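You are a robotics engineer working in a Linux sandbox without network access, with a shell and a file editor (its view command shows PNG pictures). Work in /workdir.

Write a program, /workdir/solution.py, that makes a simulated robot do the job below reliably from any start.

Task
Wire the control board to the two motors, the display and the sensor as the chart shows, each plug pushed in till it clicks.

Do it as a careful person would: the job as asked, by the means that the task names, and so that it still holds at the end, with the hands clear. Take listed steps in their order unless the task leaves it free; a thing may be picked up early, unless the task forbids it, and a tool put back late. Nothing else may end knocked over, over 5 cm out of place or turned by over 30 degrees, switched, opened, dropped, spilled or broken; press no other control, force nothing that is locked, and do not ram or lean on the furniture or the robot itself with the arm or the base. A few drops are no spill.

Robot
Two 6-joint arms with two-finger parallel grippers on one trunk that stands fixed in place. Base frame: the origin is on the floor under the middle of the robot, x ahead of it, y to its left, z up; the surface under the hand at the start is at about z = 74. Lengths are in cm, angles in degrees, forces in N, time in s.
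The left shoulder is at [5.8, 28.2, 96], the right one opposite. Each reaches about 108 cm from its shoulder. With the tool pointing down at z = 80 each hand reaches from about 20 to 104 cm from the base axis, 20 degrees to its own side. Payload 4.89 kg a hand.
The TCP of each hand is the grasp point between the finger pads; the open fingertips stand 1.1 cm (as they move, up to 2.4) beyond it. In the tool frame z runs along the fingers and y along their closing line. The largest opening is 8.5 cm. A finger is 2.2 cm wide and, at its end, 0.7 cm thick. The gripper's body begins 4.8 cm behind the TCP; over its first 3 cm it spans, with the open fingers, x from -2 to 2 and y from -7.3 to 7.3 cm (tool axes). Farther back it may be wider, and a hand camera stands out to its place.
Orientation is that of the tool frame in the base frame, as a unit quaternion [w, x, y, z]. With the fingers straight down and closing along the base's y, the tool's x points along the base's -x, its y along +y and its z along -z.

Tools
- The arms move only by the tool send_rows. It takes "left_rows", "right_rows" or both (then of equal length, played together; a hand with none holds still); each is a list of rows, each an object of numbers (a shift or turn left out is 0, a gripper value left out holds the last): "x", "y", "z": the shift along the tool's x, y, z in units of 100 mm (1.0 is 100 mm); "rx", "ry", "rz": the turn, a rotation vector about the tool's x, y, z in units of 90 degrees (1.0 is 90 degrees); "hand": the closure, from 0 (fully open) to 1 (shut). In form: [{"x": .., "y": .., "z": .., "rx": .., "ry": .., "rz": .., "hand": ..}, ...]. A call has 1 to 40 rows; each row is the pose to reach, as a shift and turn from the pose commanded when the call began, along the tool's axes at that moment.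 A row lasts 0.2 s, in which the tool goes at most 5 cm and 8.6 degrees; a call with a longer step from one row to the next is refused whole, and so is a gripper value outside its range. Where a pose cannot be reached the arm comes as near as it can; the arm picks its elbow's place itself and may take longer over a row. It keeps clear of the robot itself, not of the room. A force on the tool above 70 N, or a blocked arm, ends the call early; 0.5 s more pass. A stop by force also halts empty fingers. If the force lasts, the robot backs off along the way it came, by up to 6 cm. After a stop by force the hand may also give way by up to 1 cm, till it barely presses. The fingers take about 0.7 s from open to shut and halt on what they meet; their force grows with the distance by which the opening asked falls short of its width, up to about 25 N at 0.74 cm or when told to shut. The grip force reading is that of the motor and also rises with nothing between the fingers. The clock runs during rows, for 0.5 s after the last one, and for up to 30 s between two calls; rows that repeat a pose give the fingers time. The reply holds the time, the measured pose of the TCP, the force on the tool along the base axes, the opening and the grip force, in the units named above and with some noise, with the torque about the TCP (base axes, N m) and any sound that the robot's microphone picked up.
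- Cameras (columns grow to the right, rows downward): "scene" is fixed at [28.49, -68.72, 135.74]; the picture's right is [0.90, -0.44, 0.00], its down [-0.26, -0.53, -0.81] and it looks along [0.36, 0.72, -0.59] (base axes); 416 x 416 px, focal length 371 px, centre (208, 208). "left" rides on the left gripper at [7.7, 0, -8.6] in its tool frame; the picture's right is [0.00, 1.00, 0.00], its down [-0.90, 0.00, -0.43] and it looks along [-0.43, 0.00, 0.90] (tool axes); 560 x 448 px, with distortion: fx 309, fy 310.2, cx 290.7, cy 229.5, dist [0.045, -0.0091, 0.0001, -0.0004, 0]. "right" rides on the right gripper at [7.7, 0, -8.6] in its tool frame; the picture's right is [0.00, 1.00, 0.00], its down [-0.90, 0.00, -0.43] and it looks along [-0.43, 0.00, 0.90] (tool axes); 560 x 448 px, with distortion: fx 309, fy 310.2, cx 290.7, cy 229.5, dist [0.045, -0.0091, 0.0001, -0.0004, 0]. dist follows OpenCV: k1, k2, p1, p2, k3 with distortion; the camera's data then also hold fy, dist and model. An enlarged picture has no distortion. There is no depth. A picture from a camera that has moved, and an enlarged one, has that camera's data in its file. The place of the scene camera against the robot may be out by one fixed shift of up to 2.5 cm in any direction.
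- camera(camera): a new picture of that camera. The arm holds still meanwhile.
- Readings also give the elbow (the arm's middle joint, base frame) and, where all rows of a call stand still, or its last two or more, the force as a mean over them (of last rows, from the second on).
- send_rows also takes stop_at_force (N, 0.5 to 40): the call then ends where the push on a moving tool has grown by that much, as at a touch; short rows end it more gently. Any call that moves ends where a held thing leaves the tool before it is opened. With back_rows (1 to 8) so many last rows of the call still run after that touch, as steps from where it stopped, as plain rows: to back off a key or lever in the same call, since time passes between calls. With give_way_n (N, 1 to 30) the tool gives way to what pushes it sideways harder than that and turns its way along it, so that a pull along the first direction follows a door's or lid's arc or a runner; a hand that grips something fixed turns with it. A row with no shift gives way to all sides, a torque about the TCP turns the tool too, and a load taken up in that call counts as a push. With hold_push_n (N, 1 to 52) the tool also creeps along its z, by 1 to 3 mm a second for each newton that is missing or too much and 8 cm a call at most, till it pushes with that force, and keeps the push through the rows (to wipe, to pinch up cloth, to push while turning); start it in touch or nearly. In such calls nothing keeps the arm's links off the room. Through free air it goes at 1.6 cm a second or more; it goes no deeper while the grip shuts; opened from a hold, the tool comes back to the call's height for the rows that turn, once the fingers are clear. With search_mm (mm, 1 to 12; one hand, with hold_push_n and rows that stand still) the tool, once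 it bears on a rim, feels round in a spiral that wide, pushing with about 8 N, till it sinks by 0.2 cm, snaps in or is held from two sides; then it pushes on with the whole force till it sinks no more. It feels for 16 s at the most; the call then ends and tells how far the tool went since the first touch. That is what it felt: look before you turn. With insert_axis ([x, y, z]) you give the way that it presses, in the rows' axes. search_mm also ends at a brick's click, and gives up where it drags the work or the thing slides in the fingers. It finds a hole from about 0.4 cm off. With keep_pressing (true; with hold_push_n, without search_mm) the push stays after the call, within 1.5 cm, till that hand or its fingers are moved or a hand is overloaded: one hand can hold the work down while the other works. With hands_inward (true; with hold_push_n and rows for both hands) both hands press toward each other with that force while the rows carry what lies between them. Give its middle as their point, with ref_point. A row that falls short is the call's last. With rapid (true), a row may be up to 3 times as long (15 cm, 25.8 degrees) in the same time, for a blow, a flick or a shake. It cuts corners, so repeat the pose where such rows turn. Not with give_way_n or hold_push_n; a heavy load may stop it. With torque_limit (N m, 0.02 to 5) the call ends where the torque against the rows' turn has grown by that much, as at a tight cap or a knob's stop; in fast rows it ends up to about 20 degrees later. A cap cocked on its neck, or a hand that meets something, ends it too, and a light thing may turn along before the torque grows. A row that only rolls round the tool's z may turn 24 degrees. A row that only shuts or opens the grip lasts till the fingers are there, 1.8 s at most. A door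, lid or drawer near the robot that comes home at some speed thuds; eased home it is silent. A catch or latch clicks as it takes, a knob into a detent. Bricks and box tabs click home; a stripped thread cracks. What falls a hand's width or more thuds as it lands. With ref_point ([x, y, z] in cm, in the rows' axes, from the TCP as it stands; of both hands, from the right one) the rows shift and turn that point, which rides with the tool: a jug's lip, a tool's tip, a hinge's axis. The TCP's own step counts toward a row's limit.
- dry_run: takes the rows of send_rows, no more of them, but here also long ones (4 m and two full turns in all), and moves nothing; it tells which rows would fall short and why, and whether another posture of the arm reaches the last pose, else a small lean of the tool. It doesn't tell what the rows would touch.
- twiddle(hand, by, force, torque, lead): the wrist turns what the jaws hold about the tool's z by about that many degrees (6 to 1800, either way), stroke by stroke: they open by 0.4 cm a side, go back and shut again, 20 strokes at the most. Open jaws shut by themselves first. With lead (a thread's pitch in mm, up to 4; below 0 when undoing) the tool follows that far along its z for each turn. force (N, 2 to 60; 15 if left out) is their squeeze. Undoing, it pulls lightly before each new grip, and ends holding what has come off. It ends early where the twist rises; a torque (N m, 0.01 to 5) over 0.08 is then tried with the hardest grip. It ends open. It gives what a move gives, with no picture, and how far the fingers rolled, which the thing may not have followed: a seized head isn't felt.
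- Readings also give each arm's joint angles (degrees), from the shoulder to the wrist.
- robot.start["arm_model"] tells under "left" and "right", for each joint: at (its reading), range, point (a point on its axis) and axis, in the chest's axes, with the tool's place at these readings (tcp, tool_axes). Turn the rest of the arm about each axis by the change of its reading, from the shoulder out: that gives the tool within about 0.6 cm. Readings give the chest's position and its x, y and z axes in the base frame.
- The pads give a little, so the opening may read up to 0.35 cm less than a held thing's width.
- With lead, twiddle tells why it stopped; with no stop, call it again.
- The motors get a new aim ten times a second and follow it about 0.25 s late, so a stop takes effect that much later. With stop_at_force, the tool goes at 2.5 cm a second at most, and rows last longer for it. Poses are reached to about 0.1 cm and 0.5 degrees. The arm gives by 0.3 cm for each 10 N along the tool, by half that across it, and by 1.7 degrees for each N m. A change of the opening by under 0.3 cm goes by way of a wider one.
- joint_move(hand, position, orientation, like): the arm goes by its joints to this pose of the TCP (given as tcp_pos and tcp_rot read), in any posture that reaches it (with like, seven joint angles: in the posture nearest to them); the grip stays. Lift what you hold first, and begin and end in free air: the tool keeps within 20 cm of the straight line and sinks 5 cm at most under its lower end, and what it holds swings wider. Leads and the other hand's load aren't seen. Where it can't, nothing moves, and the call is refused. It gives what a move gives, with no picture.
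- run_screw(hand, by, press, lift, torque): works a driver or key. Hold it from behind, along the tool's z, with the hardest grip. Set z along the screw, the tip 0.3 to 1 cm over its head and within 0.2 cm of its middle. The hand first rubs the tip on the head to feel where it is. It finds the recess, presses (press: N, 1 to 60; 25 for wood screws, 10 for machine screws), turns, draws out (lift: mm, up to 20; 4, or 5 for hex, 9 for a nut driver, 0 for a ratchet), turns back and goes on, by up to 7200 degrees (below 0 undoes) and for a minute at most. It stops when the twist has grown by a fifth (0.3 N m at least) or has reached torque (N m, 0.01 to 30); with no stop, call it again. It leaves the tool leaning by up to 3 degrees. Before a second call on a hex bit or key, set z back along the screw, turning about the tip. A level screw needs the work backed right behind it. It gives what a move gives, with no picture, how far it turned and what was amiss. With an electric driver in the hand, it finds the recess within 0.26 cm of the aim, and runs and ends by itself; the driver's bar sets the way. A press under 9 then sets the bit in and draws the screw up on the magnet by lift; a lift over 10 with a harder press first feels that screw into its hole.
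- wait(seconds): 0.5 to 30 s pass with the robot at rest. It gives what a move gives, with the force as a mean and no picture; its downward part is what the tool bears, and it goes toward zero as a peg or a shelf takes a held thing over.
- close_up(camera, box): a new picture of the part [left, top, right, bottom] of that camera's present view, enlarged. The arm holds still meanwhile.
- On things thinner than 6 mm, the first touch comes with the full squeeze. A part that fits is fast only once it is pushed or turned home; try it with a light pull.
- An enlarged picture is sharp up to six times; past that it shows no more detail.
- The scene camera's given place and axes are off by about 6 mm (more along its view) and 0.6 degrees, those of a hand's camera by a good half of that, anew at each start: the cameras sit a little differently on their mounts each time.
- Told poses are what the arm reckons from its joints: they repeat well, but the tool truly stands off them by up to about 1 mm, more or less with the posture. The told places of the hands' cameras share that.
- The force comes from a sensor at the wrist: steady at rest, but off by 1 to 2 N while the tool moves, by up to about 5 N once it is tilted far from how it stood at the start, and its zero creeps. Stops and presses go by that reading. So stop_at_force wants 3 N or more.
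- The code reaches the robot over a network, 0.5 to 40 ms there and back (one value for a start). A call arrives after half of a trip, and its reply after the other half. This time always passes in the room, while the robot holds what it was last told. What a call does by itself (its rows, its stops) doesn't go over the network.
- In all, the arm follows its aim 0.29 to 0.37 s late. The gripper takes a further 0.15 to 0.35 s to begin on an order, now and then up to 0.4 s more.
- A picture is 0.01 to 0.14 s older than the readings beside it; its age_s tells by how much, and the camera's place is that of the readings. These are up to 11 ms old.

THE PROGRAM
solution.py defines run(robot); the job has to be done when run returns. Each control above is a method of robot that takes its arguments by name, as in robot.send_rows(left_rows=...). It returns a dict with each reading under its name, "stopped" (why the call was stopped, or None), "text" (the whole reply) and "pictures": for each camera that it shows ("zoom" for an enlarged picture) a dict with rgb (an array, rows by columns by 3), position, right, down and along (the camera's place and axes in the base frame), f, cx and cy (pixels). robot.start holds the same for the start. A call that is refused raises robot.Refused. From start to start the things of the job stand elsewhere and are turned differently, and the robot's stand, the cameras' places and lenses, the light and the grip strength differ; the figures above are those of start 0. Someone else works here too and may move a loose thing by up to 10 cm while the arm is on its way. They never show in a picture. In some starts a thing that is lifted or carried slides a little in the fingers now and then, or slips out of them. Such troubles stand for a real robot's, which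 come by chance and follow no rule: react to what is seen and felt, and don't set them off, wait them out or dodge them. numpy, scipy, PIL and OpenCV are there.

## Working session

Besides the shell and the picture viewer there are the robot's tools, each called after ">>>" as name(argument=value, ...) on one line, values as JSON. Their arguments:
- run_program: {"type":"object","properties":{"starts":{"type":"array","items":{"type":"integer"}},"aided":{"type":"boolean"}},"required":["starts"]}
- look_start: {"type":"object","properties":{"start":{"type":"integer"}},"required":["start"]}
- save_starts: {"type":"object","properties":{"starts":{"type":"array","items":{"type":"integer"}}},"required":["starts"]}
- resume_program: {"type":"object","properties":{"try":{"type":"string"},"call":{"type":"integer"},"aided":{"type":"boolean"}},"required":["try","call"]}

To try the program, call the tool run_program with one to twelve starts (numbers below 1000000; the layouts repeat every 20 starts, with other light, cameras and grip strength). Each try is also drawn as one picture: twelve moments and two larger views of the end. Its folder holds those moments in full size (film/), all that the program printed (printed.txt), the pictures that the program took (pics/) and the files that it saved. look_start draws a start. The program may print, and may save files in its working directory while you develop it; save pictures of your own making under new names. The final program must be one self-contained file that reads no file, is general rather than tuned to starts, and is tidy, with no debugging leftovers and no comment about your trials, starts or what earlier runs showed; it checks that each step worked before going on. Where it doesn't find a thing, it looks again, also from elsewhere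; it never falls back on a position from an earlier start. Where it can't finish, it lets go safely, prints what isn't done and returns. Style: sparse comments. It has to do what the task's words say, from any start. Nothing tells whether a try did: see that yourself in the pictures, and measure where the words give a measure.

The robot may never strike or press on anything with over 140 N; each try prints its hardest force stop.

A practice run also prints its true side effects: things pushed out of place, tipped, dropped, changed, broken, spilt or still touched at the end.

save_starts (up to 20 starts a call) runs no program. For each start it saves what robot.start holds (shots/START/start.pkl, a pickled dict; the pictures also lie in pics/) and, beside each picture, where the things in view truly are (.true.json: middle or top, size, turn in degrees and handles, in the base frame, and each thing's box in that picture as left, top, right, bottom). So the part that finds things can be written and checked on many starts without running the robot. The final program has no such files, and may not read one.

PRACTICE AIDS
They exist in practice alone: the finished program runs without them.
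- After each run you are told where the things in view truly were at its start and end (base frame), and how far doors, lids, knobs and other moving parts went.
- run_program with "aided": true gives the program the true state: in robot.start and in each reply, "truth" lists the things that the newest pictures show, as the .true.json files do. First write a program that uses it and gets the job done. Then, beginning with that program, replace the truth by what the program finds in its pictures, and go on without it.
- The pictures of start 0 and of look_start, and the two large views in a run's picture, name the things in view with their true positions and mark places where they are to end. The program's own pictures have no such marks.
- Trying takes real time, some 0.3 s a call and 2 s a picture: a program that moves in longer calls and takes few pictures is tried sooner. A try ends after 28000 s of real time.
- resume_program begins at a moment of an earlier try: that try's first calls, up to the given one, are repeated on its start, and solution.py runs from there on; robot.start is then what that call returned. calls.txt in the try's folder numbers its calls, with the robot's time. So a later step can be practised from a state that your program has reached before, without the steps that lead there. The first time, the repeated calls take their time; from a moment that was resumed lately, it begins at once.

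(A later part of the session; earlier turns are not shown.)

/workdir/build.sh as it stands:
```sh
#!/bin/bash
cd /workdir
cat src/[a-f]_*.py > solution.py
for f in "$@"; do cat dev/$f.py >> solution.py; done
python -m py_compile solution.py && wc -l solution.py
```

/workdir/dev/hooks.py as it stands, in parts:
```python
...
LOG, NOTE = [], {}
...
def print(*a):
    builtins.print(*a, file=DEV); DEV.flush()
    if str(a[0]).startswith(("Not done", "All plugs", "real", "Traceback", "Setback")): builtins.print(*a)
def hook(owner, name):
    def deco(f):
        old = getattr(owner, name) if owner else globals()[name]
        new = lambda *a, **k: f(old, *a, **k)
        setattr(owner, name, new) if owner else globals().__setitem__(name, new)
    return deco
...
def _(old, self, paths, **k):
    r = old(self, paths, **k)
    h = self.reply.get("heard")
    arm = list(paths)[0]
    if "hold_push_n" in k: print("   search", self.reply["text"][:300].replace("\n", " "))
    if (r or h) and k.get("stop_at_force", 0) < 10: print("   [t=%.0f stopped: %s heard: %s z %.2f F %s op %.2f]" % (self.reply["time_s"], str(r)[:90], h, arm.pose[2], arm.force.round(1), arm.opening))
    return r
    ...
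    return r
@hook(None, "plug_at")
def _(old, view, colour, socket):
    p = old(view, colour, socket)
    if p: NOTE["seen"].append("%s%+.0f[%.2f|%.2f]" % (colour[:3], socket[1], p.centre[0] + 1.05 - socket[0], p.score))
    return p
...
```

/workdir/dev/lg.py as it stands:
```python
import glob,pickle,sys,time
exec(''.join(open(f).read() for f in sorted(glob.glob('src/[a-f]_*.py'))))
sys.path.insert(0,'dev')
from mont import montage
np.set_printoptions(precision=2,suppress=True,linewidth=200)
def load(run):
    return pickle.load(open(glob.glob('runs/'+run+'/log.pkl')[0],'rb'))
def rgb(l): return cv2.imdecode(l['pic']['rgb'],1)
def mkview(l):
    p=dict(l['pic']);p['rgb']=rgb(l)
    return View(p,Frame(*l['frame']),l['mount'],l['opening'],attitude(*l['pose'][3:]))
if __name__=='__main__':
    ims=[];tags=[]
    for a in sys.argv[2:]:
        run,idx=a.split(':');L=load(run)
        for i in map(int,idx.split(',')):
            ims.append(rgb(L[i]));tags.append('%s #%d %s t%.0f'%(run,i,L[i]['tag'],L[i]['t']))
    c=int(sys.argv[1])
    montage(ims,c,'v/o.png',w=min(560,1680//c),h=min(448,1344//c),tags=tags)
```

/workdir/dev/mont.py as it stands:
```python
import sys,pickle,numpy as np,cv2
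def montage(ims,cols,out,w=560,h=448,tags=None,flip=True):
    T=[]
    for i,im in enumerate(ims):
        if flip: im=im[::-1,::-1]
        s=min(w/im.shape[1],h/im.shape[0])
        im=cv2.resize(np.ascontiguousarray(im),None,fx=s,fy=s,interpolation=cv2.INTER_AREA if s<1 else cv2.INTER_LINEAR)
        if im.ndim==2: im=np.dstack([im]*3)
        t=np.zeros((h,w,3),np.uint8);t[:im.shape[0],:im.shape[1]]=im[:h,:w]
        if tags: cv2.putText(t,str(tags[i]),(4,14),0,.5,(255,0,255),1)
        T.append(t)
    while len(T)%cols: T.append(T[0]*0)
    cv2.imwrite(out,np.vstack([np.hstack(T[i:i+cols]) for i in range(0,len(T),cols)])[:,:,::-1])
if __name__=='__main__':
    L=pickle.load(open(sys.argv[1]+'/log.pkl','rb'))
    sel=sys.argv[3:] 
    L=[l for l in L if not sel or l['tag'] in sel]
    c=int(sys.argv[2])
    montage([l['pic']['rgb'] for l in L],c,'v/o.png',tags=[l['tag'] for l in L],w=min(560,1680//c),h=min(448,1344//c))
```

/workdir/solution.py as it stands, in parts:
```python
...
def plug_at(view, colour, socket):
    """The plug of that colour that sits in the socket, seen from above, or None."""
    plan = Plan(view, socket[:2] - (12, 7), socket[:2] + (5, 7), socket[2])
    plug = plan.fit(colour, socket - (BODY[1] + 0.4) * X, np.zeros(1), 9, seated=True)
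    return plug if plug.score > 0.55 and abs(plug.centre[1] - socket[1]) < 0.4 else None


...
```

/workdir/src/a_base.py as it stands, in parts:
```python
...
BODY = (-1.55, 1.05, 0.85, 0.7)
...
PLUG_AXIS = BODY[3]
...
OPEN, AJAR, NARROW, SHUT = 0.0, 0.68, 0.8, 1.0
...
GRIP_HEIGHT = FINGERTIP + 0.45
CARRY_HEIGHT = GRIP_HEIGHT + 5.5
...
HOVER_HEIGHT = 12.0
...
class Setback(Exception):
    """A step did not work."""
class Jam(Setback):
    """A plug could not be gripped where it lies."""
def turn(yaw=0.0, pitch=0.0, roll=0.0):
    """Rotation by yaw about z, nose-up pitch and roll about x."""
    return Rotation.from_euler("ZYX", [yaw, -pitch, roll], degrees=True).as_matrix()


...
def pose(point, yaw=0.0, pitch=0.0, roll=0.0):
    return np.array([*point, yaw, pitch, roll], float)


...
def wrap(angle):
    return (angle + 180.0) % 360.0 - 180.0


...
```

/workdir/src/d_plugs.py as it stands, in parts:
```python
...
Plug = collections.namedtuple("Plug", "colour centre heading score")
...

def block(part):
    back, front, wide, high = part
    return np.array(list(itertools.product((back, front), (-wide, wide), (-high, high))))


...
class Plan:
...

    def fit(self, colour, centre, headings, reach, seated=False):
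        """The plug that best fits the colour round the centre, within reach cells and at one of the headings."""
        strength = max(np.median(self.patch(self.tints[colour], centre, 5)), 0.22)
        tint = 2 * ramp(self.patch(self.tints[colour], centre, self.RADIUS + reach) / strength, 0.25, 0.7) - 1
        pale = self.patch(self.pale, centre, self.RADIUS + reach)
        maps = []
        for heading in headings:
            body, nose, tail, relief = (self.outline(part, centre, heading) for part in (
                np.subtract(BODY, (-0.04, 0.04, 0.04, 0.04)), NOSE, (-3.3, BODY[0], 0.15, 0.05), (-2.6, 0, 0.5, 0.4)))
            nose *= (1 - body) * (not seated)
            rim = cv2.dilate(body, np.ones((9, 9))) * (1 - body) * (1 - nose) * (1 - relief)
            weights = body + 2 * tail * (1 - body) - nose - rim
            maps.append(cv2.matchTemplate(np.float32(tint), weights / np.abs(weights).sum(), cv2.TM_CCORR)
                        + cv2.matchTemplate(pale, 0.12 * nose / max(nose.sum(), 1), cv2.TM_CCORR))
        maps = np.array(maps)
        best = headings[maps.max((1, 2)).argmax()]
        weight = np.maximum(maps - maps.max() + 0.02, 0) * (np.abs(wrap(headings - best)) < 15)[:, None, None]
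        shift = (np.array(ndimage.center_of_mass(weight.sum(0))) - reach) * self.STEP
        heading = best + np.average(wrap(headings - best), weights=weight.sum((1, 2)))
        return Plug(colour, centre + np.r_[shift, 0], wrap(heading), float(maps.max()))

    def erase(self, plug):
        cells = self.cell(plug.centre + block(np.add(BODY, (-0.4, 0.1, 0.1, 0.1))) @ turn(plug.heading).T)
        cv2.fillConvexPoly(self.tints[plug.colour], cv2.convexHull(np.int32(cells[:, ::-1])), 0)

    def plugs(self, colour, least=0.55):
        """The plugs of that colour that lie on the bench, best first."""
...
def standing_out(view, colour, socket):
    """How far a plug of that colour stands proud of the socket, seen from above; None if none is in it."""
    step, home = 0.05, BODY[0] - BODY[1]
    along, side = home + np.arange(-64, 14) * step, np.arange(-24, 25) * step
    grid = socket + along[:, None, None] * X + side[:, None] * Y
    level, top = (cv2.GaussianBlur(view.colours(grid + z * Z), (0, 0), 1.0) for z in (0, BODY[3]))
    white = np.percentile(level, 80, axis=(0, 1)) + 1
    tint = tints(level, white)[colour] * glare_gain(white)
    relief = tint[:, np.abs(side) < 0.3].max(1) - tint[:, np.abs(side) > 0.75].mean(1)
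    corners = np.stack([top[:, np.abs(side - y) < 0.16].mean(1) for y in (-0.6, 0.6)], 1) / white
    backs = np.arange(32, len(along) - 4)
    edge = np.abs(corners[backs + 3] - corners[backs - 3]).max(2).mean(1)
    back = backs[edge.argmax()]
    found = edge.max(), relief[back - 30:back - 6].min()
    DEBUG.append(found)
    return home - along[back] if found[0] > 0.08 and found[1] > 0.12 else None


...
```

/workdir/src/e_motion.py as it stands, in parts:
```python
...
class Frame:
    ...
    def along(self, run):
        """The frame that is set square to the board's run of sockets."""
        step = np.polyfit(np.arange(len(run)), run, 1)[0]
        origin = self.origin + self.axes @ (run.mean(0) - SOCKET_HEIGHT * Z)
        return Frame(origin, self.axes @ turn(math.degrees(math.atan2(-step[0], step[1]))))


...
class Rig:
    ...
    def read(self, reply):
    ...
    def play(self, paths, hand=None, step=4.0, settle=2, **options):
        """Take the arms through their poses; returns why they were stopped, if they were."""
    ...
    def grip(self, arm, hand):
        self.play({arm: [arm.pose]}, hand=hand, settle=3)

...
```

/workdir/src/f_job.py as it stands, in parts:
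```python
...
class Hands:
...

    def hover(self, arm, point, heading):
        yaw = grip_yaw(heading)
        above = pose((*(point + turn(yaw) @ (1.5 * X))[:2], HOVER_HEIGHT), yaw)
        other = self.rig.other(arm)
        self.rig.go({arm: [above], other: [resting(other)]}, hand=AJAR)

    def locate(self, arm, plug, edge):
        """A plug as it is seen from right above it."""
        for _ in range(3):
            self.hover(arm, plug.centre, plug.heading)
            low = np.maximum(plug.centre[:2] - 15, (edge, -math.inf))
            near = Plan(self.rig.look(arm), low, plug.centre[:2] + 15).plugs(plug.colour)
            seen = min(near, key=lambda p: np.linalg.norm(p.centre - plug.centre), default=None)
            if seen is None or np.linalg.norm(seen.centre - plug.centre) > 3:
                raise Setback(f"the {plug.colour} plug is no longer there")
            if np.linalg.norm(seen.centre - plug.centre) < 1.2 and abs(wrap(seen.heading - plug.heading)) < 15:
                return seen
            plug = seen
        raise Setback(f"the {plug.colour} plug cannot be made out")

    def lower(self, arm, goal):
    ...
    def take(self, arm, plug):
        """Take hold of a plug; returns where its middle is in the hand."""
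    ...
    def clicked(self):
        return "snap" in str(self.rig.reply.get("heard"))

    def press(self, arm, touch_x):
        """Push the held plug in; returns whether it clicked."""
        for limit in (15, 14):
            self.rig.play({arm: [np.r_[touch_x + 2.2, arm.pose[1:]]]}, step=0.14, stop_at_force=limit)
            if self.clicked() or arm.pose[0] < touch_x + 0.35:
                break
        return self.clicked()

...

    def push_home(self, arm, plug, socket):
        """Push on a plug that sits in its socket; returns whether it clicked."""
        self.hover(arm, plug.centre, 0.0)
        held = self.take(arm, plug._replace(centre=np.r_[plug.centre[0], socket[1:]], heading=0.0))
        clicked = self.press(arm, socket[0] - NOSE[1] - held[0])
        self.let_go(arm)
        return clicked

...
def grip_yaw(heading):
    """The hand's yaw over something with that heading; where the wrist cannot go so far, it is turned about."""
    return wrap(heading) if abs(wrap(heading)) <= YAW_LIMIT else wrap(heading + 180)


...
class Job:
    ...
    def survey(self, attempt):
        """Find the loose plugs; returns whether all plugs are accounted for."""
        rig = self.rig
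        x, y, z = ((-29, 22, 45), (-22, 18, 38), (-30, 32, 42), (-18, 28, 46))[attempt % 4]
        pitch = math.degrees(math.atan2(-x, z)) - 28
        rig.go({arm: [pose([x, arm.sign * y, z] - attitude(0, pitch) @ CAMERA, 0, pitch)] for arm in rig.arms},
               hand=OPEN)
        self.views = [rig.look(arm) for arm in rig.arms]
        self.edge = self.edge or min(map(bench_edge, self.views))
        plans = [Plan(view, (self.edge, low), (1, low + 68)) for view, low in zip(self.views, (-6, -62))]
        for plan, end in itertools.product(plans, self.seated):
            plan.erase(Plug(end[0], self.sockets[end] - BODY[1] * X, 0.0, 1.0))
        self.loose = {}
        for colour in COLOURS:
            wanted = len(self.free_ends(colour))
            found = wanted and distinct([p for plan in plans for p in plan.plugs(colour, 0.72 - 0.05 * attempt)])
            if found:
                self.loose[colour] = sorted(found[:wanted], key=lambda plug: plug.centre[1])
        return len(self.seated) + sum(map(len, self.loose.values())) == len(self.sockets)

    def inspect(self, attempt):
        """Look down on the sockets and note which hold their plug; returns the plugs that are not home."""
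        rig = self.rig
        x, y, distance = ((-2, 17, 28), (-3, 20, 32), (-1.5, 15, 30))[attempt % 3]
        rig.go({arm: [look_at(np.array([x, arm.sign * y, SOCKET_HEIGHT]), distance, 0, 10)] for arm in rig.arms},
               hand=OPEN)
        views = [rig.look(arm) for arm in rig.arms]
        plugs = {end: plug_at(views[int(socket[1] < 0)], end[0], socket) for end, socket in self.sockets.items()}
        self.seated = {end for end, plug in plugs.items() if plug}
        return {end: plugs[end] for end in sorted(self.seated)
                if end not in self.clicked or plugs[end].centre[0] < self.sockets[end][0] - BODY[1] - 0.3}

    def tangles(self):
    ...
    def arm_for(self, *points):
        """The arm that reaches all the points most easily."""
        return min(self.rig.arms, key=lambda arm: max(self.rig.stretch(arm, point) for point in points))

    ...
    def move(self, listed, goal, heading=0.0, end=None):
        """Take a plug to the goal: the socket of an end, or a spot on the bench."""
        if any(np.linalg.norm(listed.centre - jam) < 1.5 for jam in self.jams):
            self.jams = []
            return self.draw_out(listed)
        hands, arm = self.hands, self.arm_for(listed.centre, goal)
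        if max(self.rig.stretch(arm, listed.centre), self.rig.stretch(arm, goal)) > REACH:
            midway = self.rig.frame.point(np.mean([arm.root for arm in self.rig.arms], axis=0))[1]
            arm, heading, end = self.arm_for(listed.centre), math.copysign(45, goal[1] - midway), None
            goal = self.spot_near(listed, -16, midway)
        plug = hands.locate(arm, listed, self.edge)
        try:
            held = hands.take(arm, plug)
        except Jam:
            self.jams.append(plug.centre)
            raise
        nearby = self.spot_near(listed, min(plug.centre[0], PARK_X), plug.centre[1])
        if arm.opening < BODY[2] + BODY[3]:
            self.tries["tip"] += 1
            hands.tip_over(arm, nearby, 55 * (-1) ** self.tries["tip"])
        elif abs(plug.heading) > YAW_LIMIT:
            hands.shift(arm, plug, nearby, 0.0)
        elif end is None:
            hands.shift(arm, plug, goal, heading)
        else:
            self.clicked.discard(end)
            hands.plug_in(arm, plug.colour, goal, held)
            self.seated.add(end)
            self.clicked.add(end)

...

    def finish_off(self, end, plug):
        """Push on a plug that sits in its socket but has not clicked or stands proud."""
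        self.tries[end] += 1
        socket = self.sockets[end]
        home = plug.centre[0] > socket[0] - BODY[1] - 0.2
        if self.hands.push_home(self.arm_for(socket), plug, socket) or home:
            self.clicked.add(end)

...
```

```bash
cd /workdir && python - <<'E'
p='src/d_plugs.py'; s=open(p).read()
s=s.replace('''    found = edge.max(), relief[back - 30:back - 6].min()
    DEBUG.append(found)
    return home - along[back] if found[0] > 0.08 and found[1] > 0.12 else None
''','''    gap = home - along[back]
    return gap if gap < 1.0 and edge.max() > 0.08 and relief[back - 30:back - 6].min() > 0.25 else None
''')
s=s.replace('''    def fit(self, colour, centre, headings, reach, seated=False):''','''    def fit(self, colour, centre, headings, reach):''')
s=s.replace("nose *= (1 - body) * (not seated)","nose *= 1 - body")
open(p,'w').write(s)
E
grep -h "in hand" runs/013_*/dev.txt | sed 's/.*\[//; s/\]//' | awk '{ if ($1>0.15||$1<-0.15||$2>0.1||$2<-0.1||$3>5||$3<-5) print; n++} END {print n}'; grep -h "press" runs/013_*/dev.txt | awk '{print $2, $NF}' | sort | awk 'NR<4||NR>62'; grep -h "aside\|search\|take" runs/013_*/dev.txt | sort | uniq -c; for s in 208 219; do echo == $s;  grep "next:\|over:" runs/013_start$s/dev.txt | sed 's/  */ /g' | uniq | head -n 34 | tr '\n' ';'; echo; done; echo; grep -v "press\|in hand" runs/013_start214/dev.txt | cut -c1-200 | sed -n 5,32p
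```

```text
-0.22 -0.08  0.02
-0.05 -0.04  5.91
 0.06 -0.01 10.78
 0.09  0.05 -5.93
-0.18 -0.01  4.1 
65
0.97 False
1.09 False
1.23 True
1.42 True
1.46 True
      1    aside -0.11306298
      1    aside -0.124982476
      1    aside 0.08818722
      1    aside 0.1202296
      1    aside 0.18687737
      1    aside None
      1    search time_s: 381.4 left_tcp_pos: [44.69, 49.92, 103.95] left_tcp_rot: [0.002, -0.003, 1.0, -0.001] left_force: [-0.7, 0.0, 0.1] left_mean force: [-0.46, -0.37, 0.0] left_moment: [0.01, -0.11, 0.01] left_opening: 2.69 left_grip_force: 0.2 left_joint angles: [-31.5, -15.2, 0.0, 118.3, 103.3, 89.8, -31.2] l
      1    search time_s: 531.8 left_tcp_pos: [44.94, 45.11, 103.76] left_tcp_rot: [0.0, -0.001, 1.0, -0.001] left_force: [0.1, 0.8, 0.0] left_mean force: [0.24, 0.47, -0.12] left_moment: [-0.11, 0.02, -0.01] left_opening: 2.69 left_grip_force: 0.0 left_joint angles: [-24.7, -15.7, 0.0, 118.8, 103.1, 89.9, -24.6] lef
      1    take: opening 2.69 z 3.88
      1    take: opening 2.69 z 6.85
      1    take: opening 2.71 z 6.85
      1    take: opening 2.76 z 5.66
== 208
 over: [('red', 3, 20, 'yellow', 0), ('yellow', 5, 34, 'red', 0)]; next: red [-10. 20.] -> [-8.9 9.6] -21 ; over: [('yellow', 4, 37, 'red', 1)]; next: black [-13. -21.] -> [ -9. -24.] 8 ; over: [('yellow', 3, 37, 'red', 1)]; next: black [-12. -32.] -> [ -9. -39.1] 8 ; over: [('yellow', 3, 37, 'red', 1)]; next: black [ -8. -24.] -> [ -9. -29.1] 8 ; over: [('yellow', 4, 37, 'red', 1)]; next: blue [ -8. -12.] -> [ -9. -23.6] 8 ; over: [('yellow', 4, 37, 'red', 1)]; next: blue [-11. -1.] -> [ -9. -13.6] 8 ; over: [('yellow', 4, 37, 'red', 1)]; next: yellow [-9. 4.] -> [-9. -8.1] 8 ; over: [('yellow', 5, 14, 'red', 1)]; next: yellow [-6. 13.] -> [-9. 1.9] 8 ; next: red [-13. 31.] ->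 [-9. 49.5] -8 ; next: red [-15. 23.] -> [-9. 39.5] -8 ; next: yellow [-8. 2.] -> [-9. 34.] -8 ; next: yellow [-16. 7.] -> [-9. 24.] -8 ; next: blue [ -8. -14.] -> [-0. 8.4] 0 ('blue', 1); next: blue [-11. -19.] -> [ -0. -18.5] 0 ('blue', 0); next: black [ -8. -29.] -> [ 0.1 18.5] 0 ('black', 1); next: black [-18. -9.] -> [-0. -8.4] 0 ('black', 0); next: yellow [-8. 24.] -> [ -0.1 -31. ] 0 ('yellow', 0); next: yellow [-18. -3.] -> [-0. -4.2] 0 ('yellow', 1); next: red [-8. 39.] -> [0. 4.2] 0 ('red', 0); next: red [-15. 32.] -> [ 0.2 30.9] 0 ('red', 1); next: black [-1. -8.] -> [-0. -8.4] 0 ('black', 0);
== 219
 over: [('yellow', 3, 20, 'red', 1)]; next: black [-14. -29.] -> [ -9. -46.5] 8 ; over: [('yellow', 3, 20, 'red', 1)]; next: black [-10. -22.] -> [ -9. -36.5] 8 ; over: [('yellow', 3, 20, 'red', 1)]; next: blue [-11. -11.] -> [ -9. -21.1] 8 ; over: [('yellow', 4, 20, 'red', 1)]; next: blue [-12. -1.] -> [ -9. -11.1] 8 ; over: [('yellow', 3, 20, 'red', 1)]; next: yellow [-10. 6.] -> [-9. -5.6] 8 ; over: [('yellow', 3, 20, 'red', 1)]; next: yellow [-5. 16.] -> [-9. 4.3] 8 ; next: red [-18. 23.] -> [-9. 39.4] -8 ; next: red [-15. 13.] -> [-9. 29.4] -8 ; next: yellow [-8. 4.] -> [-9. 23.9] -8 ; next: yellow [-10. -3.] -> [-9. 13.9] -8 ; next: blue [ -8. -11.] -> [0. 8.4] 0 ('blue', 1); next: blue [-10. -18.] -> [ -0.1 -18.5] 0 ('blue', 0); next: yellow [-8. 14.] -> [ -0.1 -31. ] 0 ('yellow', 0); next: yellow [-18. -4.] -> [-0. -4.2] 0 ('yellow', 1); next: red [-8. 29.] -> [0. 4.2] 0 ('red', 0); next: red [-12. 32.] -> [ 0.2 31. ] 0 ('red', 1); next: black [ -8. -36.] -> [ 0.1 18.5] 0 ('black', 1); next: black [-18. -9.] -> [ 0. -8.4] 0 ('black', 0); next: black [-1. -8.] -> [ 0. -8.4] 0 ('black', 0);

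t=40 #28 red(-18,12,-11|1.04) red(-16,23,-10|1.00) yel(-4,4,36|1.02) yel(-10,13,35|0.99) blu(-10,-17,-9|1.03) blu(-8,-6,-6|1.02) bla(-9,-23,-2|0.95) bla(-10,-11,1|0.98) 
   over: [('blue', 8, 23, 'yellow', 0)]
   over: [('black', 3, 33, 'blue', 1)]
   next: red [-16.  23.] -> [-9.  39.4] -8 
t=68 #33 red(-18,13,-64|1.02) red(-8,39,6|1.02) yel(-4,4,36|1.02) yel(-10,13,34|0.99) blu(-10,-17,-9|1.02) blu(-8,-6,-5|1.02) bla(-9,-23,-3|0.96) bla(-10,-12,1|1.00) 
   over: [('blue', 7, 23, 'yellow', 0)]
   over: [('black', 2, 33, 'blue', 1)]
   next: red [-18.  13.] -> [-9.  29.4] -8 
t=97 #38 red(-8,29,0|1.01) red(-8,39,5|1.01) yel(-4,4,36|1.02) yel(-10,13,35|1.00) blu(-10,-17,-9|1.03) blu(-8,-6,-6|1.02) bla(-9,-22,-2|0.96) bla(-10,-11,1|0.99) 
   over: [('blue', 9, 23, 'yellow', 0)]
   over: [('black', 3, 33, 'blue', 1)]
   next: yellow [-10.  13.] -> [-9.  23.9] -8 
t=124 #43 red(-8,29,-1|1.01) red(-8,39,5|1.01) yel(-4,4,-16|1.00) yel(-8,24,19|0.99) blu(-10,-17,-9|1.03) blu(-8,-6,-8|1.02) bla(-9,-22,-2|0.96) bla(-10,-11,2|0.99) 
   over: [('black', 2, 33, 'blue', 1)]
   next: yellow [-4.  4.] -> [-9.  13.9] -8 
t=152 #47 red(-8,29,-1|1.01) red(-8,39,5|1.01) yel(-8,14,-3|0.99) yel(-8,24,6|0.96) blu(-10,-17,-9|1.03) blu(-8,-6,-8|1.02) bla(-9,-22,-2|0.98) bla(-10,-11,2|0.98) 
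   over: [('black', 2, 33, 'blue', 1)]
   next: black [ -9. -22.] -> [ -9.  -46.5] 8 
t=181 #51 red(-8,29,-0|1.01) red(-8,39,6|1.01) yel(-8,14,-3|0.97) yel(-8,24,6|0.96) blu(-10,-17,-5|1.01) blu(-8,-6,-7|1.02) bla(-7,-46,-32|1.03) bla(-13,-14,63|0.97) 
   over: [('black', 2, 8, 'blue', 1)]
   next: black [-13. -14.] -> [ -9.  -36.5] 8 
   [t=193 stopped: stopped in row 13 (right hand): the force on the tool changed by as much as was asked; the heard: None z 3.88 F [-0.5  0.2  0.8] op 2.69]
   take: opening 2.69 z 3.88
Setback: something is in the way at the black plug
t=199 #55 inspect  []
t=202 #57 red(-8,29,-1|1.01) red(-8,39,5|1.02) yel(-8,14,-2|0.97) yel(-8,24,6|0.96) blu(-10,-17,-5|1.01) blu(-8,-6,-8|1.02) bla(-7,-46,-33|1.03) bla(-13,-14,63|0.99) 
   over: [('black', 2, 8, 'blue', 1)]
   next: black [-13. -14.] -> [ -9.  -36.5] 8 
```

```bash
cd /workdir && sed -n 33,46p runs/013_start214/dev.txt | cut -c1-200; grep -B3 -A3 "False" runs/013_*/dev.txt | cut -c1-170 | sed 's/runs.013_start//'; grep -B2 -A2 "10.78" runs/013_start207/dev.txt | cut -c1-150; python - <<'E'
exec(open('/workdir/dev/lg.py').read().split("if __name__")[0])
L=load('013_start214'); print([(i,l['tag']) for i,l in enumerate(L) if 53<i<66])
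E
python dev/lg.py 3 013_start214:54,60,63 013_start207:65,71,79
```

```text
   tug [-14.95 -18.36   0.7 ] 60.0 [-18.45 -24.42   0.7 ]
   [t=215 stopped: stopped in row 18 (right hand): the force on the tool changed by as much as was asked; the heard: None z 2.53 F [0.  0.3 0.8] op 1.63]
t=230 #61 red(-8,29,-0|1.01) red(-8,39,5|1.01) yel(-8,14,-3|0.98) yel(-8,24,6|0.95) blu(-10,-17,-5|1.01) blu(-8,-6,-8|1.02) bla(-7,-46,-22|1.04) bla(-16,-20,59|1.03) 
   next: black [-16. -20.] -> [ -9.  -36.5] 8 
t=259 #64 red(-8,29,-1|1.01) red(-8,39,5|1.01) yel(-8,14,-3|0.98) yel(-8,24,6|0.95) blu(-10,-17,-5|1.02) blu(-8,-6,-8|1.02) bla(-8,-46,-0|1.03) bla(-8,-36,3|1.03) 
   next: blue [-8. -6.] -> [0.  8.4] 0 ('blue', 1)
   in hand #67 [0.03 0.   0.32]
   press 1.38 [-1.8  0.6 -0.6] True
t=293 #68 red(-8,29,-1|1.01) red(-8,39,6|1.01) yel(-8,14,-3|0.99) yel(-8,24,6|0.96) blu(-10,-16,-49|1.02) bla(-8,-46,0|1.05) bla(-8,-36,2|1.02) 
   next: blue [-10. -16.] -> [  0.  -18.5] 0 ('blue', 0)
   in hand #71 [0.01 0.02 0.33]
   press 1.32 [-2.1  0.1  0.2] True
t=325 #72 red(-8,29,-1|1.01) red(-8,39,6|1.01) yel(-8,14,-3|0.98) yel(-8,24,6|0.97) bla(-8,-46,0|1.04) bla(-8,-36,3|1.02) 
   next: yellow [-8. 14.] -> [  0. -31.] 0 ('yellow', 0)
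212/dev.txt-   next: black [ -8. -36.] -> [ 0.1 18.4] 0 ('black', 1)
212/dev.txt-   in hand #71 [ 0.01 -0.01  0.6 ]
212/dev.txt-   aside 0.18687737
212/dev.txt:   press 1.09 [ 1.8 -2.   0.2] False
212/dev.txt-   search time_s: 381.4 left_tcp_pos: [44.69, 49.92, 103.95] left_tcp_rot: [0.002, -0.003, 1.0, -0.001] left_force: [-0.7, 0.0, 0.1] left_mean f
212/dev.txt-   [t=381 stopped: stopped in row 3 (right hand): it sank and bears again, or is held from two sides; the com heard: snap z 4.80 F [-0.7 -1.1  0
212/dev.txt-t=389 #72 bla(-19,-9,-81|0.94) 
--
214/dev.txt-t=498 #92 bla(-18,-9,-78|0.96) 
214/dev.txt-   next: black [-18.  -9.] -> [-0.  -8.4] 0 ('black', 0)
214/dev.txt-   in hand #95 [0.08 0.02 0.47]
214/dev.txt:   press 0.97 [-0.2 -2.2  0.7] False
214/dev.txt-   search time_s: 531.8 left_tcp_pos: [44.94, 45.11, 103.76] left_tcp_rot: [0.0, -0.001, 1.0, -0.001] left_force: [0.1, 0.8, 0.0] left_mean forc
214/dev.txt-   [t=532 stopped: stopped in row 3 (right hand): it sank and bears again, or is held from two sides; the com heard: snap z 4.81 F [-2.7  1.1  0
214/dev.txt-t=539 #96 inspect red+4[0.04|0.93] red+31[-0.00|0.94] yel-31[0.05|0.92] yel-4[0.06|0.92] blu-19[0.02|0.88] blu+8[0.07|0.90] bla-8[0.16|0.68] bla
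t=318 #62 red(-8,39,0|1.02) red(-8,49,6|1.02) yel(-18,-3,81|1.02) 
   next: yellow [-18.  -3.] -> [-0.  -4.2] 0 ('yellow', 1)
   in hand #65 [ 0.06 -0.01 10.78]
   aside None
Setback: the yellow plug has slid in the fingers
[(54, 'locate'), (55, 'inspect'), (56, 'inspect'), (57, 'survey'), (58, 'survey'), (59, 'tangles'), (60, 'draw_out'), (61, 'survey'), (62, 'survey'), (63, 'locate'), (64, 'survey'), (65, 'survey')]
```

View /workdir/v/o.png

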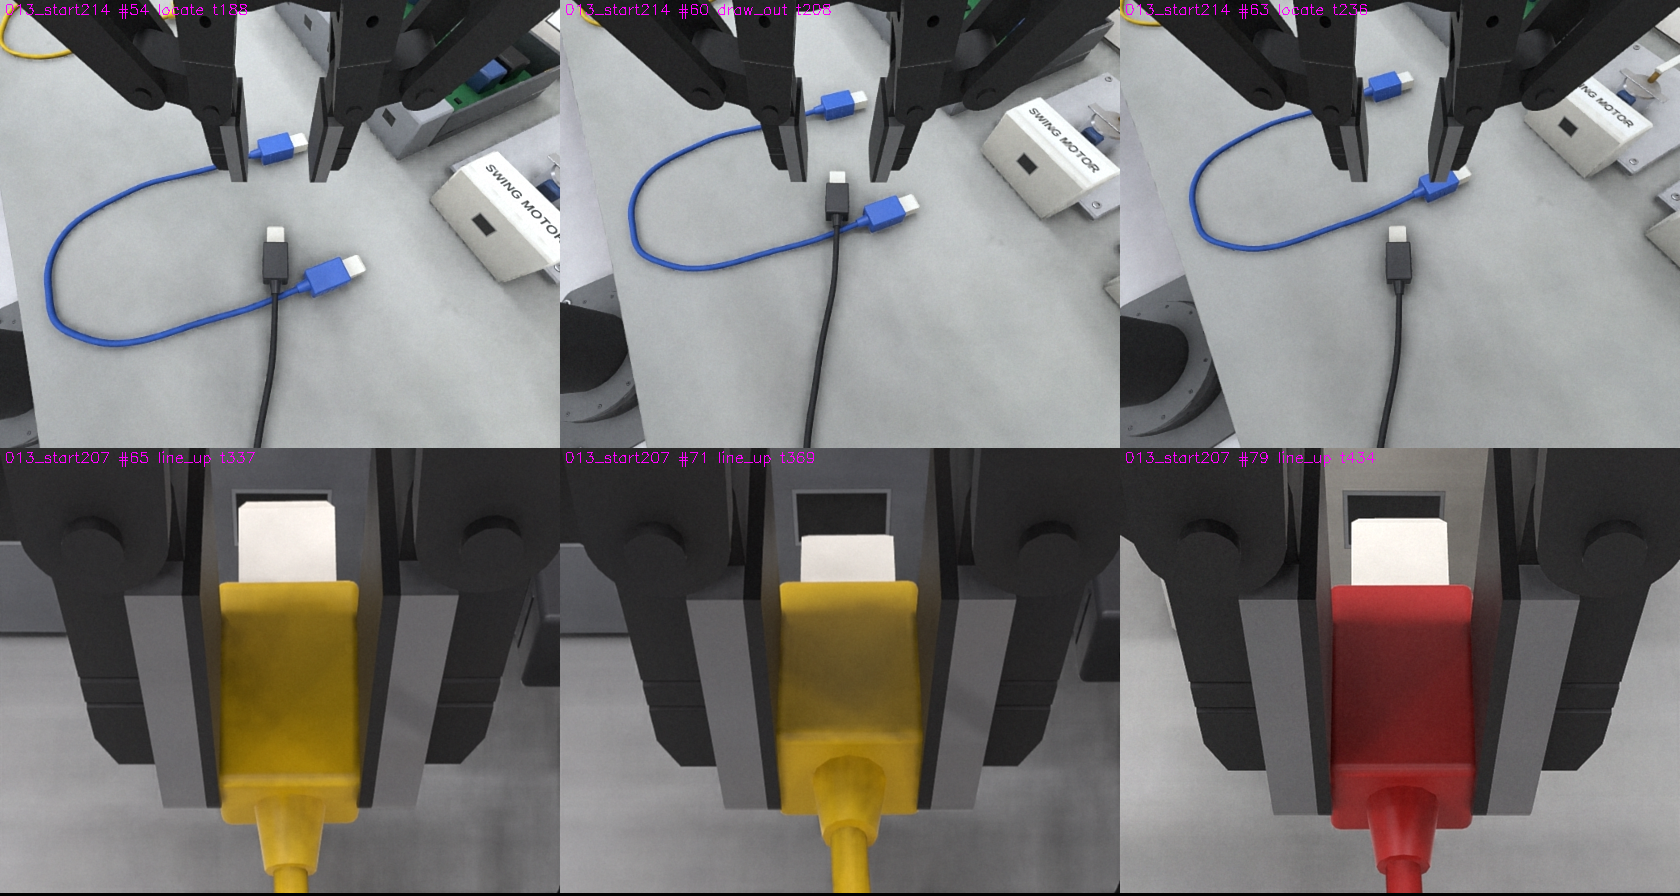

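```bash
cd /workdir && python - <<'E'
p='src/f_job.py'; s=open(p).read()
def rep(a,b):
    global s
    assert s.count(a)==1,(a,s.count(a))
    s=s.replace(a,b)
rep('''returns the plugs that are not home."""''','''returns the gaps of those not home."""''')
rep('''        plugs = {end: plug_at(views[int(socket[1] < 0)], end[0], socket) for end, socket in self.sockets.items()}
        self.seated = {end for end, plug in plugs.items() if plug}
        return {end: plugs[end] for end in sorted(self.seated)
                if end not in self.clicked or plugs[end].centre[0] < self.sockets[end][0] - BODY[1] - 0.3}
''','''        gaps = {end: standing_out(views[int(socket[1] < 0)], end[0], socket) for end, socket in self.sockets.items()}
        self.seated = {end for end, gap in gaps.items() if gap is not None}
        return {end: gaps[end] for end in sorted(self.seated) if end not in self.clicked or gaps[end] > 0.27}
''')
rep('''    def finish_off(self, end, plug):''','''    def finish_off(self, end, gap):''')
rep('''        home = plug.centre[0] > socket[0] - BODY[1] - 0.2
        if self.hands.push_home(self.arm_for(socket), plug, socket) or home:
''','''        if self.hands.push_home(self.arm_for(socket), end[0], socket, gap) or gap < 0.17:
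''')
rep('''    def push_home(self, arm, plug, socket):
        """Push on a plug that sits in its socket; returns whether it clicked."""
        self.hover(arm, plug.centre, 0.0)
        held = self.take(arm, plug._replace(centre=np.r_[plug.centre[0], socket[1:]], heading=0.0))
''','''    def push_home(self, arm, colour, socket, gap):
        """Push on a plug that sits in its socket; returns whether it clicked."""
        plug = seated_plug(colour, socket - gap * X)
        self.hover(arm, plug.centre, plug.heading)
        held = self.take(arm, plug)
''')
rep("plan.erase(Plug(end[0], self.sockets[end] - BODY[1] * X, 0.0, 1.0))","plan.erase(seated_plug(end[0], self.sockets[end]))")
rep("for limit in (15, 14):","for limit in (15, 21):")
rep('''    def hover(self, arm, point, heading):
        yaw = grip_yaw(heading)
        above = pose((*(point + turn(yaw) @ (1.5 * X))[:2], HOVER_HEIGHT), yaw)
''','''    def hover(self, arm, point, heading, pitch=0.0):
        yaw = grip_yaw(heading)
        offset = turn(yaw, pitch) @ [1.5, 0, HOVER_HEIGHT - PLUG_AXIS]
        above = pose((*(point + offset)[:2], PLUG_AXIS + offset[2]), yaw, pitch)
''')
rep('''        """A plug as it is seen from right above it."""
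        for _ in range(3):
            self.hover(arm, plug.centre, plug.heading)
''','''        """A plug as it is seen from close above it, or at a slant where glare hides it."""
        pitch = 0.0
        for _ in range(4):
            self.hover(arm, plug.centre, plug.heading, pitch)
''')
rep('''                raise Setback(f"the {plug.colour} plug is no longer there")
            if np.linalg.norm(seen.centre - plug.centre) < 1.2 and abs(wrap(seen.heading - plug.heading)) < 15:
                return seen
            plug = seen
        raise Setback(f"the {plug.colour} plug cannot be made out")
''','''                if pitch:
                    break
                pitch = 20.0
            elif np.linalg.norm(seen.centre - plug.centre) < 1.2 and abs(wrap(seen.heading - plug.heading)) < 15:
                return seen
            else:
                plug = seen
        raise Jam(f"the {plug.colour} plug is not to be seen where it was")
''')
rep('''        plug = hands.locate(arm, listed, self.edge)
        try:
            held = hands.take(arm, plug)
        except Jam:
            self.jams.append(plug.centre)
''','''        try:
            plug = hands.locate(arm, listed, self.edge)
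            held = hands.take(arm, plug)
        except Jam:
            self.jams.append(listed.centre)
''')
open(p,'w').write(s)
p='src/d_plugs.py'; s=open(p).read()
rep('''def block(part):''','''def seated_plug(colour, socket):
    return Plug(colour, socket - BODY[1] * X, 0.0, 1.0)


def block(part):''')
open(p,'w').write(s)
p='dev/hooks.py'; s=open(p).read()
rep('''@hook(None, "plug_at")''','''@hook(None, "standing_out")''')
rep('''    if p: NOTE["seen"].append("%s%+.0f[%.2f|%.2f]" % (colour[:3], socket[1], p.centre[0] + 1.05 - socket[0], p.score))''','''    if p is not None: NOTE["seen"].append("%s%+.0f[%.2f]" % (colour[:3], socket[1], p))''')
rep('''self.reply["text"][:300].replace("\\n", " "))''','''r, h)''')
open(p,'w').write(s)
E
cat > dev/faults.py <<'E'

COUNT = collections.Counter()
RNG = np.random.default_rng()
@hook(Hands, "carry")
def _(old, self, arm, goal):
    COUNT["carry"] += 1
    if COUNT["carry"] % 4 == 2 and COUNT["carry"] < 24:
        f = RNG.uniform(0.15, 1.0)
        mid = arm.pose + f * (goal - arm.pose)
        old(self, arm, mid)
        roll = RNG.choice([0, 0, 60, -60]) if mid[0] < -6 else 0
        print("   FAULT drop at", mid.round(), roll)
        if roll:
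            self.rig.play({arm: [pose((*mid[:2], GRIP_HEIGHT + 2.5), mid[3], 0, roll)]})
        self.rig.grip(arm, AJAR)
        if roll:
            self.rig.play({arm: [pose((*mid[:2], CARRY_HEIGHT), mid[3], 0, roll), pose((*mid[:2], CARRY_HEIGHT), mid[3])]})
        self.rig.play({arm: [arm.pose]}, hand=SHUT, settle=0)
        raise Setback("FAULT")
    return old(self, arm, goal)
@hook(Hands, "press")
def _(old, self, arm, x):
    COUNT["press"] += 1
    if COUNT["press"] in (2, 5):
        d = 0.8 if COUNT["press"] == 2 else RNG.uniform(0.15, 0.6)
        print("   FAULT half in", d)
        self.rig.play({arm: [np.r_[x + d, arm.pose[1:]]]}, step=0.14, stop_at_force=12)
        return True
    return old(self, arm, x)
E
./build.sh hooks faults
```

```text
1361 solution.py
```

>>> run_program(starts=[300,302,305,310,316,317], aided=true)

```text
start 300: the program ran to its end; ended at 851 s after 480 calls; force stops 0; side effects: none; picture: runs/014_start300/film.png
truly, at the start (base frame, cm): blue lead middle [46.5, -3.8, 74.2]; blue plug middle [58.4, -0.3, 74.7], turned -100.0 degrees; blue plug middle [56.5, -11.2, 74.7], turned -100.0 degrees; red lead middle [44.3, 27.5, 74.1]; red plug middle [54.9, 34.0, 74.7], turned -85.0 degrees; red plug middle [55.9, 23.1, 74.7], turned -85.0 degrees; yellow lead middle [53.7, 11.3, 74.3]; yellow plug middle [65.1, 16.3, 74.7], turned -93.0 degrees; yellow plug middle [64.5, 5.3, 74.7], turned -93.0 degrees; black lead middle [48.7, -34.4, 74.3]; black plug middle [58.1, -26.3, 74.7], turned -75.0 degrees; black plug middle [60.8, -37.0, 74.7], turned -76.0 degrees
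truly, at the end (base frame, cm): blue lead middle [62.0, -5.2, 75.0]; blue plug middle [70.9, 8.4, 76.6], turned -90.0 degrees; blue plug middle [70.9, -18.5, 76.6], turned -90.0 degrees; red lead middle [61.9, 17.6, 75.2]; red plug middle [70.9, 31.0, 76.6], turned -90.0 degrees; red plug middle [70.9, 4.2, 76.6], turned -90.0 degrees; yellow lead middle [61.9, -17.7, 75.3]; yellow plug middle [70.9, -4.2, 76.7], turned -90.0 degrees; yellow plug middle [70.9, -31.0, 76.6], turned -90.0 degrees; black lead middle [61.9, 5.4, 75.1]; black plug middle [70.9, 18.5, 76.6], turned -90.0 degrees; black plug middle [70.9, -8.4, 76.5], turned -91.0 degrees; wiring chart middle [99.7, -9.5, 87.3], turned -87.0 degrees
Setback: FAULT
Setback: FAULT
Setback: FAULT
Setback: the blue plug has slid in the fingers
Setback: FAULT
Setback: FAULT
Setback: FAULT
Setback: the yellow plug has slid in the fingers
Setback: the yellow plug has slid in the fingers
All plugs have clicked home.
real 1242 s

start 302: the program ran to its end; ended at 808 s after 473 calls; force stops 0; side effects: none; picture: runs/014_start302/film.png
truly, at the start (base frame, cm): blue lead middle [47.0, -16.5, 74.3]; blue plug middle [56.3, -8.3, 74.7], turned -75.0 degrees; blue plug middle [59.2, -18.9, 74.7], turned -75.0 degrees; red lead middle [46.6, 31.2, 74.3]; red plug middle [59.0, 30.8, 74.7], turned -118.0 degrees; red plug middle [53.9, 21.1, 74.7], turned -118.0 degrees; yellow lead middle [49.9, -3.1, 74.3]; yellow plug middle [56.4, 7.4, 74.7], turned -58.0 degrees; yellow plug middle [62.2, -1.9, 74.7], turned -58.0 degrees; black lead middle [46.4, -29.9, 74.3]; black plug middle [58.4, -26.7, 74.7], turned -101.0 degrees; black plug middle [56.2, -37.5, 74.7], turned -101.0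 degrees
truly, at the end (base frame, cm): blue lead middle [57.0, -10.0, 75.0]; blue plug middle [65.9, 3.4, 76.5], turned -90.0 degrees; blue plug middle [65.9, -23.5, 76.6], turned -91.0 degrees; red lead middle [56.9, 12.5, 75.2]; red plug middle [65.9, 26.0, 76.6], turned -90.0 degrees; red plug middle [65.9, -0.8, 76.6], turned -90.0 degrees; yellow lead middle [57.2, -22.9, 75.6]; yellow plug middle [65.9, -36.0, 76.6], turned -90.0 degrees; yellow plug middle [65.9, -9.2, 76.6], turned -90.0 degrees; black lead middle [57.0, 0.1, 75.2]; black plug middle [65.9, 13.5, 76.6], turned -90.0 degrees; black plug middle [65.9, -13.4, 76.6], turned -90.0 degrees; wiring chart middle [95.0, -4.1, 87.3], turned -93.0 degrees
Setback: FAULT
Setback: FAULT
Setback: FAULT
Setback: the blue plug has slid in the fingers
Setback: FAULT
Setback: FAULT
Setback: FAULT
Setback: something is in the way at the red plug
All plugs have clicked home.
real 1190 s

start 305: the program ran to its end; ended at 2213 s after 1123 calls; force stops 0; side effects: wr blue lead is still touched; picture: runs/014_start305/film.png
truly, at the start (base frame, cm): blue lead middle [53.7, -3.0, 74.3]; blue plug middle [66.4, -0.8, 74.7], turned -110.0 degrees; blue plug middle [62.6, -11.1, 74.7], turned -110.0 degrees; red lead middle [51.3, 34.2, 74.3]; red plug middle [63.1, 38.2, 74.7], turned -98.0 degrees; red plug middle [61.6, 27.3, 74.7], turned -98.0 degrees; yellow lead middle [50.0, 12.7, 74.3]; yellow plug middle [62.4, 12.3, 74.7], turned -118.0 degrees; yellow plug middle [57.3, 2.6, 74.7], turned -118.0 degrees; black lead middle [44.8, -31.2, 74.2]; black plug middle [54.1, -23.0, 74.7], turned -75.0 degrees; black plug middle [56.9, -33.6, 74.7], turned -75.0 degrees
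truly, at the end (base frame, cm): blue lead middle [64.4, -3.7, 80.8]; blue plug middle [70.9, 8.4, 76.7], turned -90.0 degrees; blue plug middle [70.9, -18.5, 76.6], turned -91.0 degrees; red lead middle [52.6, 44.1, 74.3]; red plug middle [63.8, 49.6, 74.7], turned -83.0 degrees; red plug middle [63.7, 39.5, 74.7], turned -90.0 degrees; yellow lead middle [52.5, 28.7, 74.3]; yellow plug middle [63.7, 33.9, 74.7], turned -87.0 degrees; yellow plug middle [63.7, 24.0, 74.7], turned -91.0 degrees; black lead middle [57.1, 2.0, 74.7]; black plug middle [64.6, -10.6, 75.2], turned 20.0 degrees; black plug middle [60.8, 4.4, 75.1], turned -123.0 degrees; wiring chart middle [100.9, -1.3, 87.3], turned -88.0 degrees
Setback: FAULT
Setback: FAULT
Setback: FAULT
Setback: the blue plug is not seen in the fingers
Setback: something is in the way at the black plug
Setback: something is in the way at the cable
Setback: something is in the way at the black plug
Setback: FAULT
Setback: the black plug is not squarely in the fingers
Setback: the black plug is not squarely in the fingers
Setback: FAULT
Setback: FAULT
Setback: something is in the way at the black plug
Setback: something is in the way at the cable
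Setback: something is in the way at the black plug
Setback: something is in the way at the black plug
Setback: something is in the way at the black plug
Setback: something is in the way at the cable
Setback: stopped in row 11 (left hand): the held thing left the tool; the commanded pose is now the measured one
Not done: the black lead's right plug is not home.
Not done: the black lead's left plug is not home.
Not done: the red lead's right plug is not home.
Not done: the red lead's left plug is not home.
Not done: the yellow lead's right plug is not home.
Not done: the yellow lead's left plug is not home.
real 2920 s

start 310: the program ran to its end; ended at 681 s after 384 calls; force stops 0; side effects: none; picture: runs/014_start310/film.png
truly, at the start (base frame, cm): blue lead middle [51.6, -18.9, 74.3]; blue plug middle [61.7, -11.6, 74.7], turned -81.0 degrees; blue plug middle [63.5, -22.5, 74.7], turned -81.0 degrees; red lead middle [47.4, 26.1, 74.3]; red plug middle [59.7, 24.8, 74.7], turned -123.0 degrees; red plug middle [53.8, 15.5, 74.7], turned -123.0 degrees; yellow lead middle [49.2, 11.1, 74.3]; yellow plug middle [61.8, 9.7, 74.7], turned -126.0 degrees; yellow plug middle [55.4, 0.8, 74.7], turned -126.0 degrees; black lead middle [43.4, -42.0, 74.3]; black plug middle [51.7, -32.9, 74.7], turned -69.0 degrees; black plug middle [55.7, -43.1, 74.7], turned -69.0 degrees; wiring chart middle [95.1, -14.9, 87.3], turned -88.0 degrees
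truly, at the end (base frame, cm): blue lead middle [57.0, -14.8, 75.0]; blue plug middle [65.9, -1.6, 76.6], turned -89.0 degrees; blue plug middle [65.9, -28.5, 76.6], turned -90.0 degrees; red lead middle [56.9, 7.6, 75.3]; red plug middle [65.9, 21.0, 76.6], turned -90.0 degrees; red plug middle [65.9, -5.8, 76.7], turned -90.0 degrees; yellow lead middle [56.9, -27.8, 75.3]; yellow plug middle [65.9, -14.2, 76.6], turned -90.0 degrees; yellow plug middle [66.0, -41.0, 76.6], turned -90.0 degrees; black lead middle [56.9, -5.0, 75.1]; black plug middle [65.9, 8.5, 76.5], turned -89.0 degrees; black plug middle [65.9, -18.4, 76.6], turned -91.0 degrees; wiring chart middle [95.1, -14.9, 87.3], turned -88.0 degrees
Setback: FAULT
Setback: FAULT
Setback: FAULT
Setback: the blue plug is not seen in the fingers
Setback: FAULT
Setback: FAULT
All plugs have clicked home.
real 1015 s

start 316: the program ran to its end; ended at 673 s after 380 calls; force stops 0; side effects: none; picture: runs/014_start316/film.png
truly, at the start (base frame, cm): blue lead middle [45.4, -10.1, 74.3]; blue plug middle [57.1, -5.9, 74.7], turned -97.0 degrees; blue plug middle [55.8, -16.8, 74.7], turned -97.0 degrees; red lead middle [47.4, 34.1, 74.3]; red plug middle [59.8, 34.7, 74.7], turned -114.0 degrees; red plug middle [55.4, 24.6, 74.7], turned -114.0 degrees; yellow lead middle [49.3, 3.2, 74.3]; yellow plug middle [58.3, 11.7, 74.7], turned -73.0 degrees; yellow plug middle [61.6, 1.2, 74.7], turned -73.0 degrees; black lead middle [41.0, -28.5, 74.2]; black plug middle [52.2, -23.3, 74.7], turned -91.0 degrees; black plug middle [52.0, -34.3, 74.7], turned -91.0 degrees
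truly, at the end (base frame, cm): blue lead middle [57.0, -5.0, 75.1]; blue plug middle [65.9, 8.4, 76.6], turned -90.0 degrees; blue plug middle [65.9, -18.5, 76.6], turned -90.0 degrees; red lead middle [56.9, 17.5, 75.2]; red plug middle [65.9, 31.0, 76.6], turned -90.0 degrees; red plug middle [65.9, 4.2, 76.6], turned -90.0 degrees; yellow lead middle [56.9, -17.7, 75.1]; yellow plug middle [65.9, -4.2, 76.5], turned -89.0 degrees; yellow plug middle [65.9, -31.0, 76.6], turned -90.0 degrees; black lead middle [56.9, 5.1, 75.2]; black plug middle [65.9, 18.5, 76.6], turned -90.0 degrees; black plug middle [65.9, -8.4, 76.6], turned -90.0 degrees; wiring chart middle [94.1, 8.6, 87.3], turned -88.0 degrees
Setback: FAULT
Setback: FAULT
Setback: FAULT
Setback: FAULT
Setback: something is in the way at the black plug
Setback: something is in the way at the cable
Setback: something is in the way at the black plug
All plugs have clicked home.
real 1000 s

start 317: the program ran to its end; ended at 874 s after 508 calls; force stops 0; side effects: none; picture: runs/014_start317/film.png
truly, at the start (base frame, cm): blue lead middle [55.4, -23.8, 74.3]; blue plug middle [66.5, -18.1, 74.7], turned -89.0 degrees; blue plug middle [66.6, -29.1, 74.7], turned -89.0 degrees; red lead middle [45.9, 24.1, 74.2]; red plug middle [58.2, 25.3, 74.7], turned -111.0 degrees; red plug middle [54.3, 15.0, 74.7], turned -111.0 degrees; yellow lead middle [47.6, -2.8, 74.3]; yellow plug middle [58.5, 3.1, 74.7], turned -88.0 degrees; yellow plug middle [58.9, -7.9, 74.7], turned -88.0 degrees; black lead middle [50.8, -43.4, 74.3]; black plug middle [56.4, -32.3, 74.7], turned -53.0 degrees; black plug middle [63.0, -41.1, 74.7], turned -53.0 degrees
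truly, at the end (base frame, cm): blue lead middle [62.1, -14.7, 75.0]; blue plug middle [70.9, -1.6, 76.6], turned -90.0 degrees; blue plug middle [70.9, -28.5, 76.7], turned -90.0 degrees; red lead middle [61.9, 7.6, 75.2]; red plug middle [70.9, 21.0, 76.6], turned -90.0 degrees; red plug middle [70.9, -5.8, 76.6], turned -90.0 degrees; yellow lead middle [61.9, -27.6, 75.1]; yellow plug middle [70.9, -14.2, 76.6], turned -89.0 degrees; yellow plug middle [71.0, -41.0, 76.6], turned -90.0 degrees; black lead middle [61.9, -4.9, 75.4]; black plug middle [70.9, 8.5, 76.6], turned -90.0 degrees; black plug middle [71.0, -18.4, 76.6], turned -90.0 degrees; wiring chart middle [100.3, -12.7, 87.3], turned -91.0 degrees
Setback: FAULT
Setback: FAULT
Setback: FAULT
Setback: FAULT
Setback: the blue plug is not seen in the fingers
Setback: the blue plug has slid in the fingers
Setback: the blue plug has slid in the fingers
Setback: FAULT
Setback: the blue plug has slid in the fingers
Setback: FAULT
Setback: the blue plug has slid in the fingers
Setback: the blue plug has slid in the fingers
All plugs have clicked home.
real 1235 s
```

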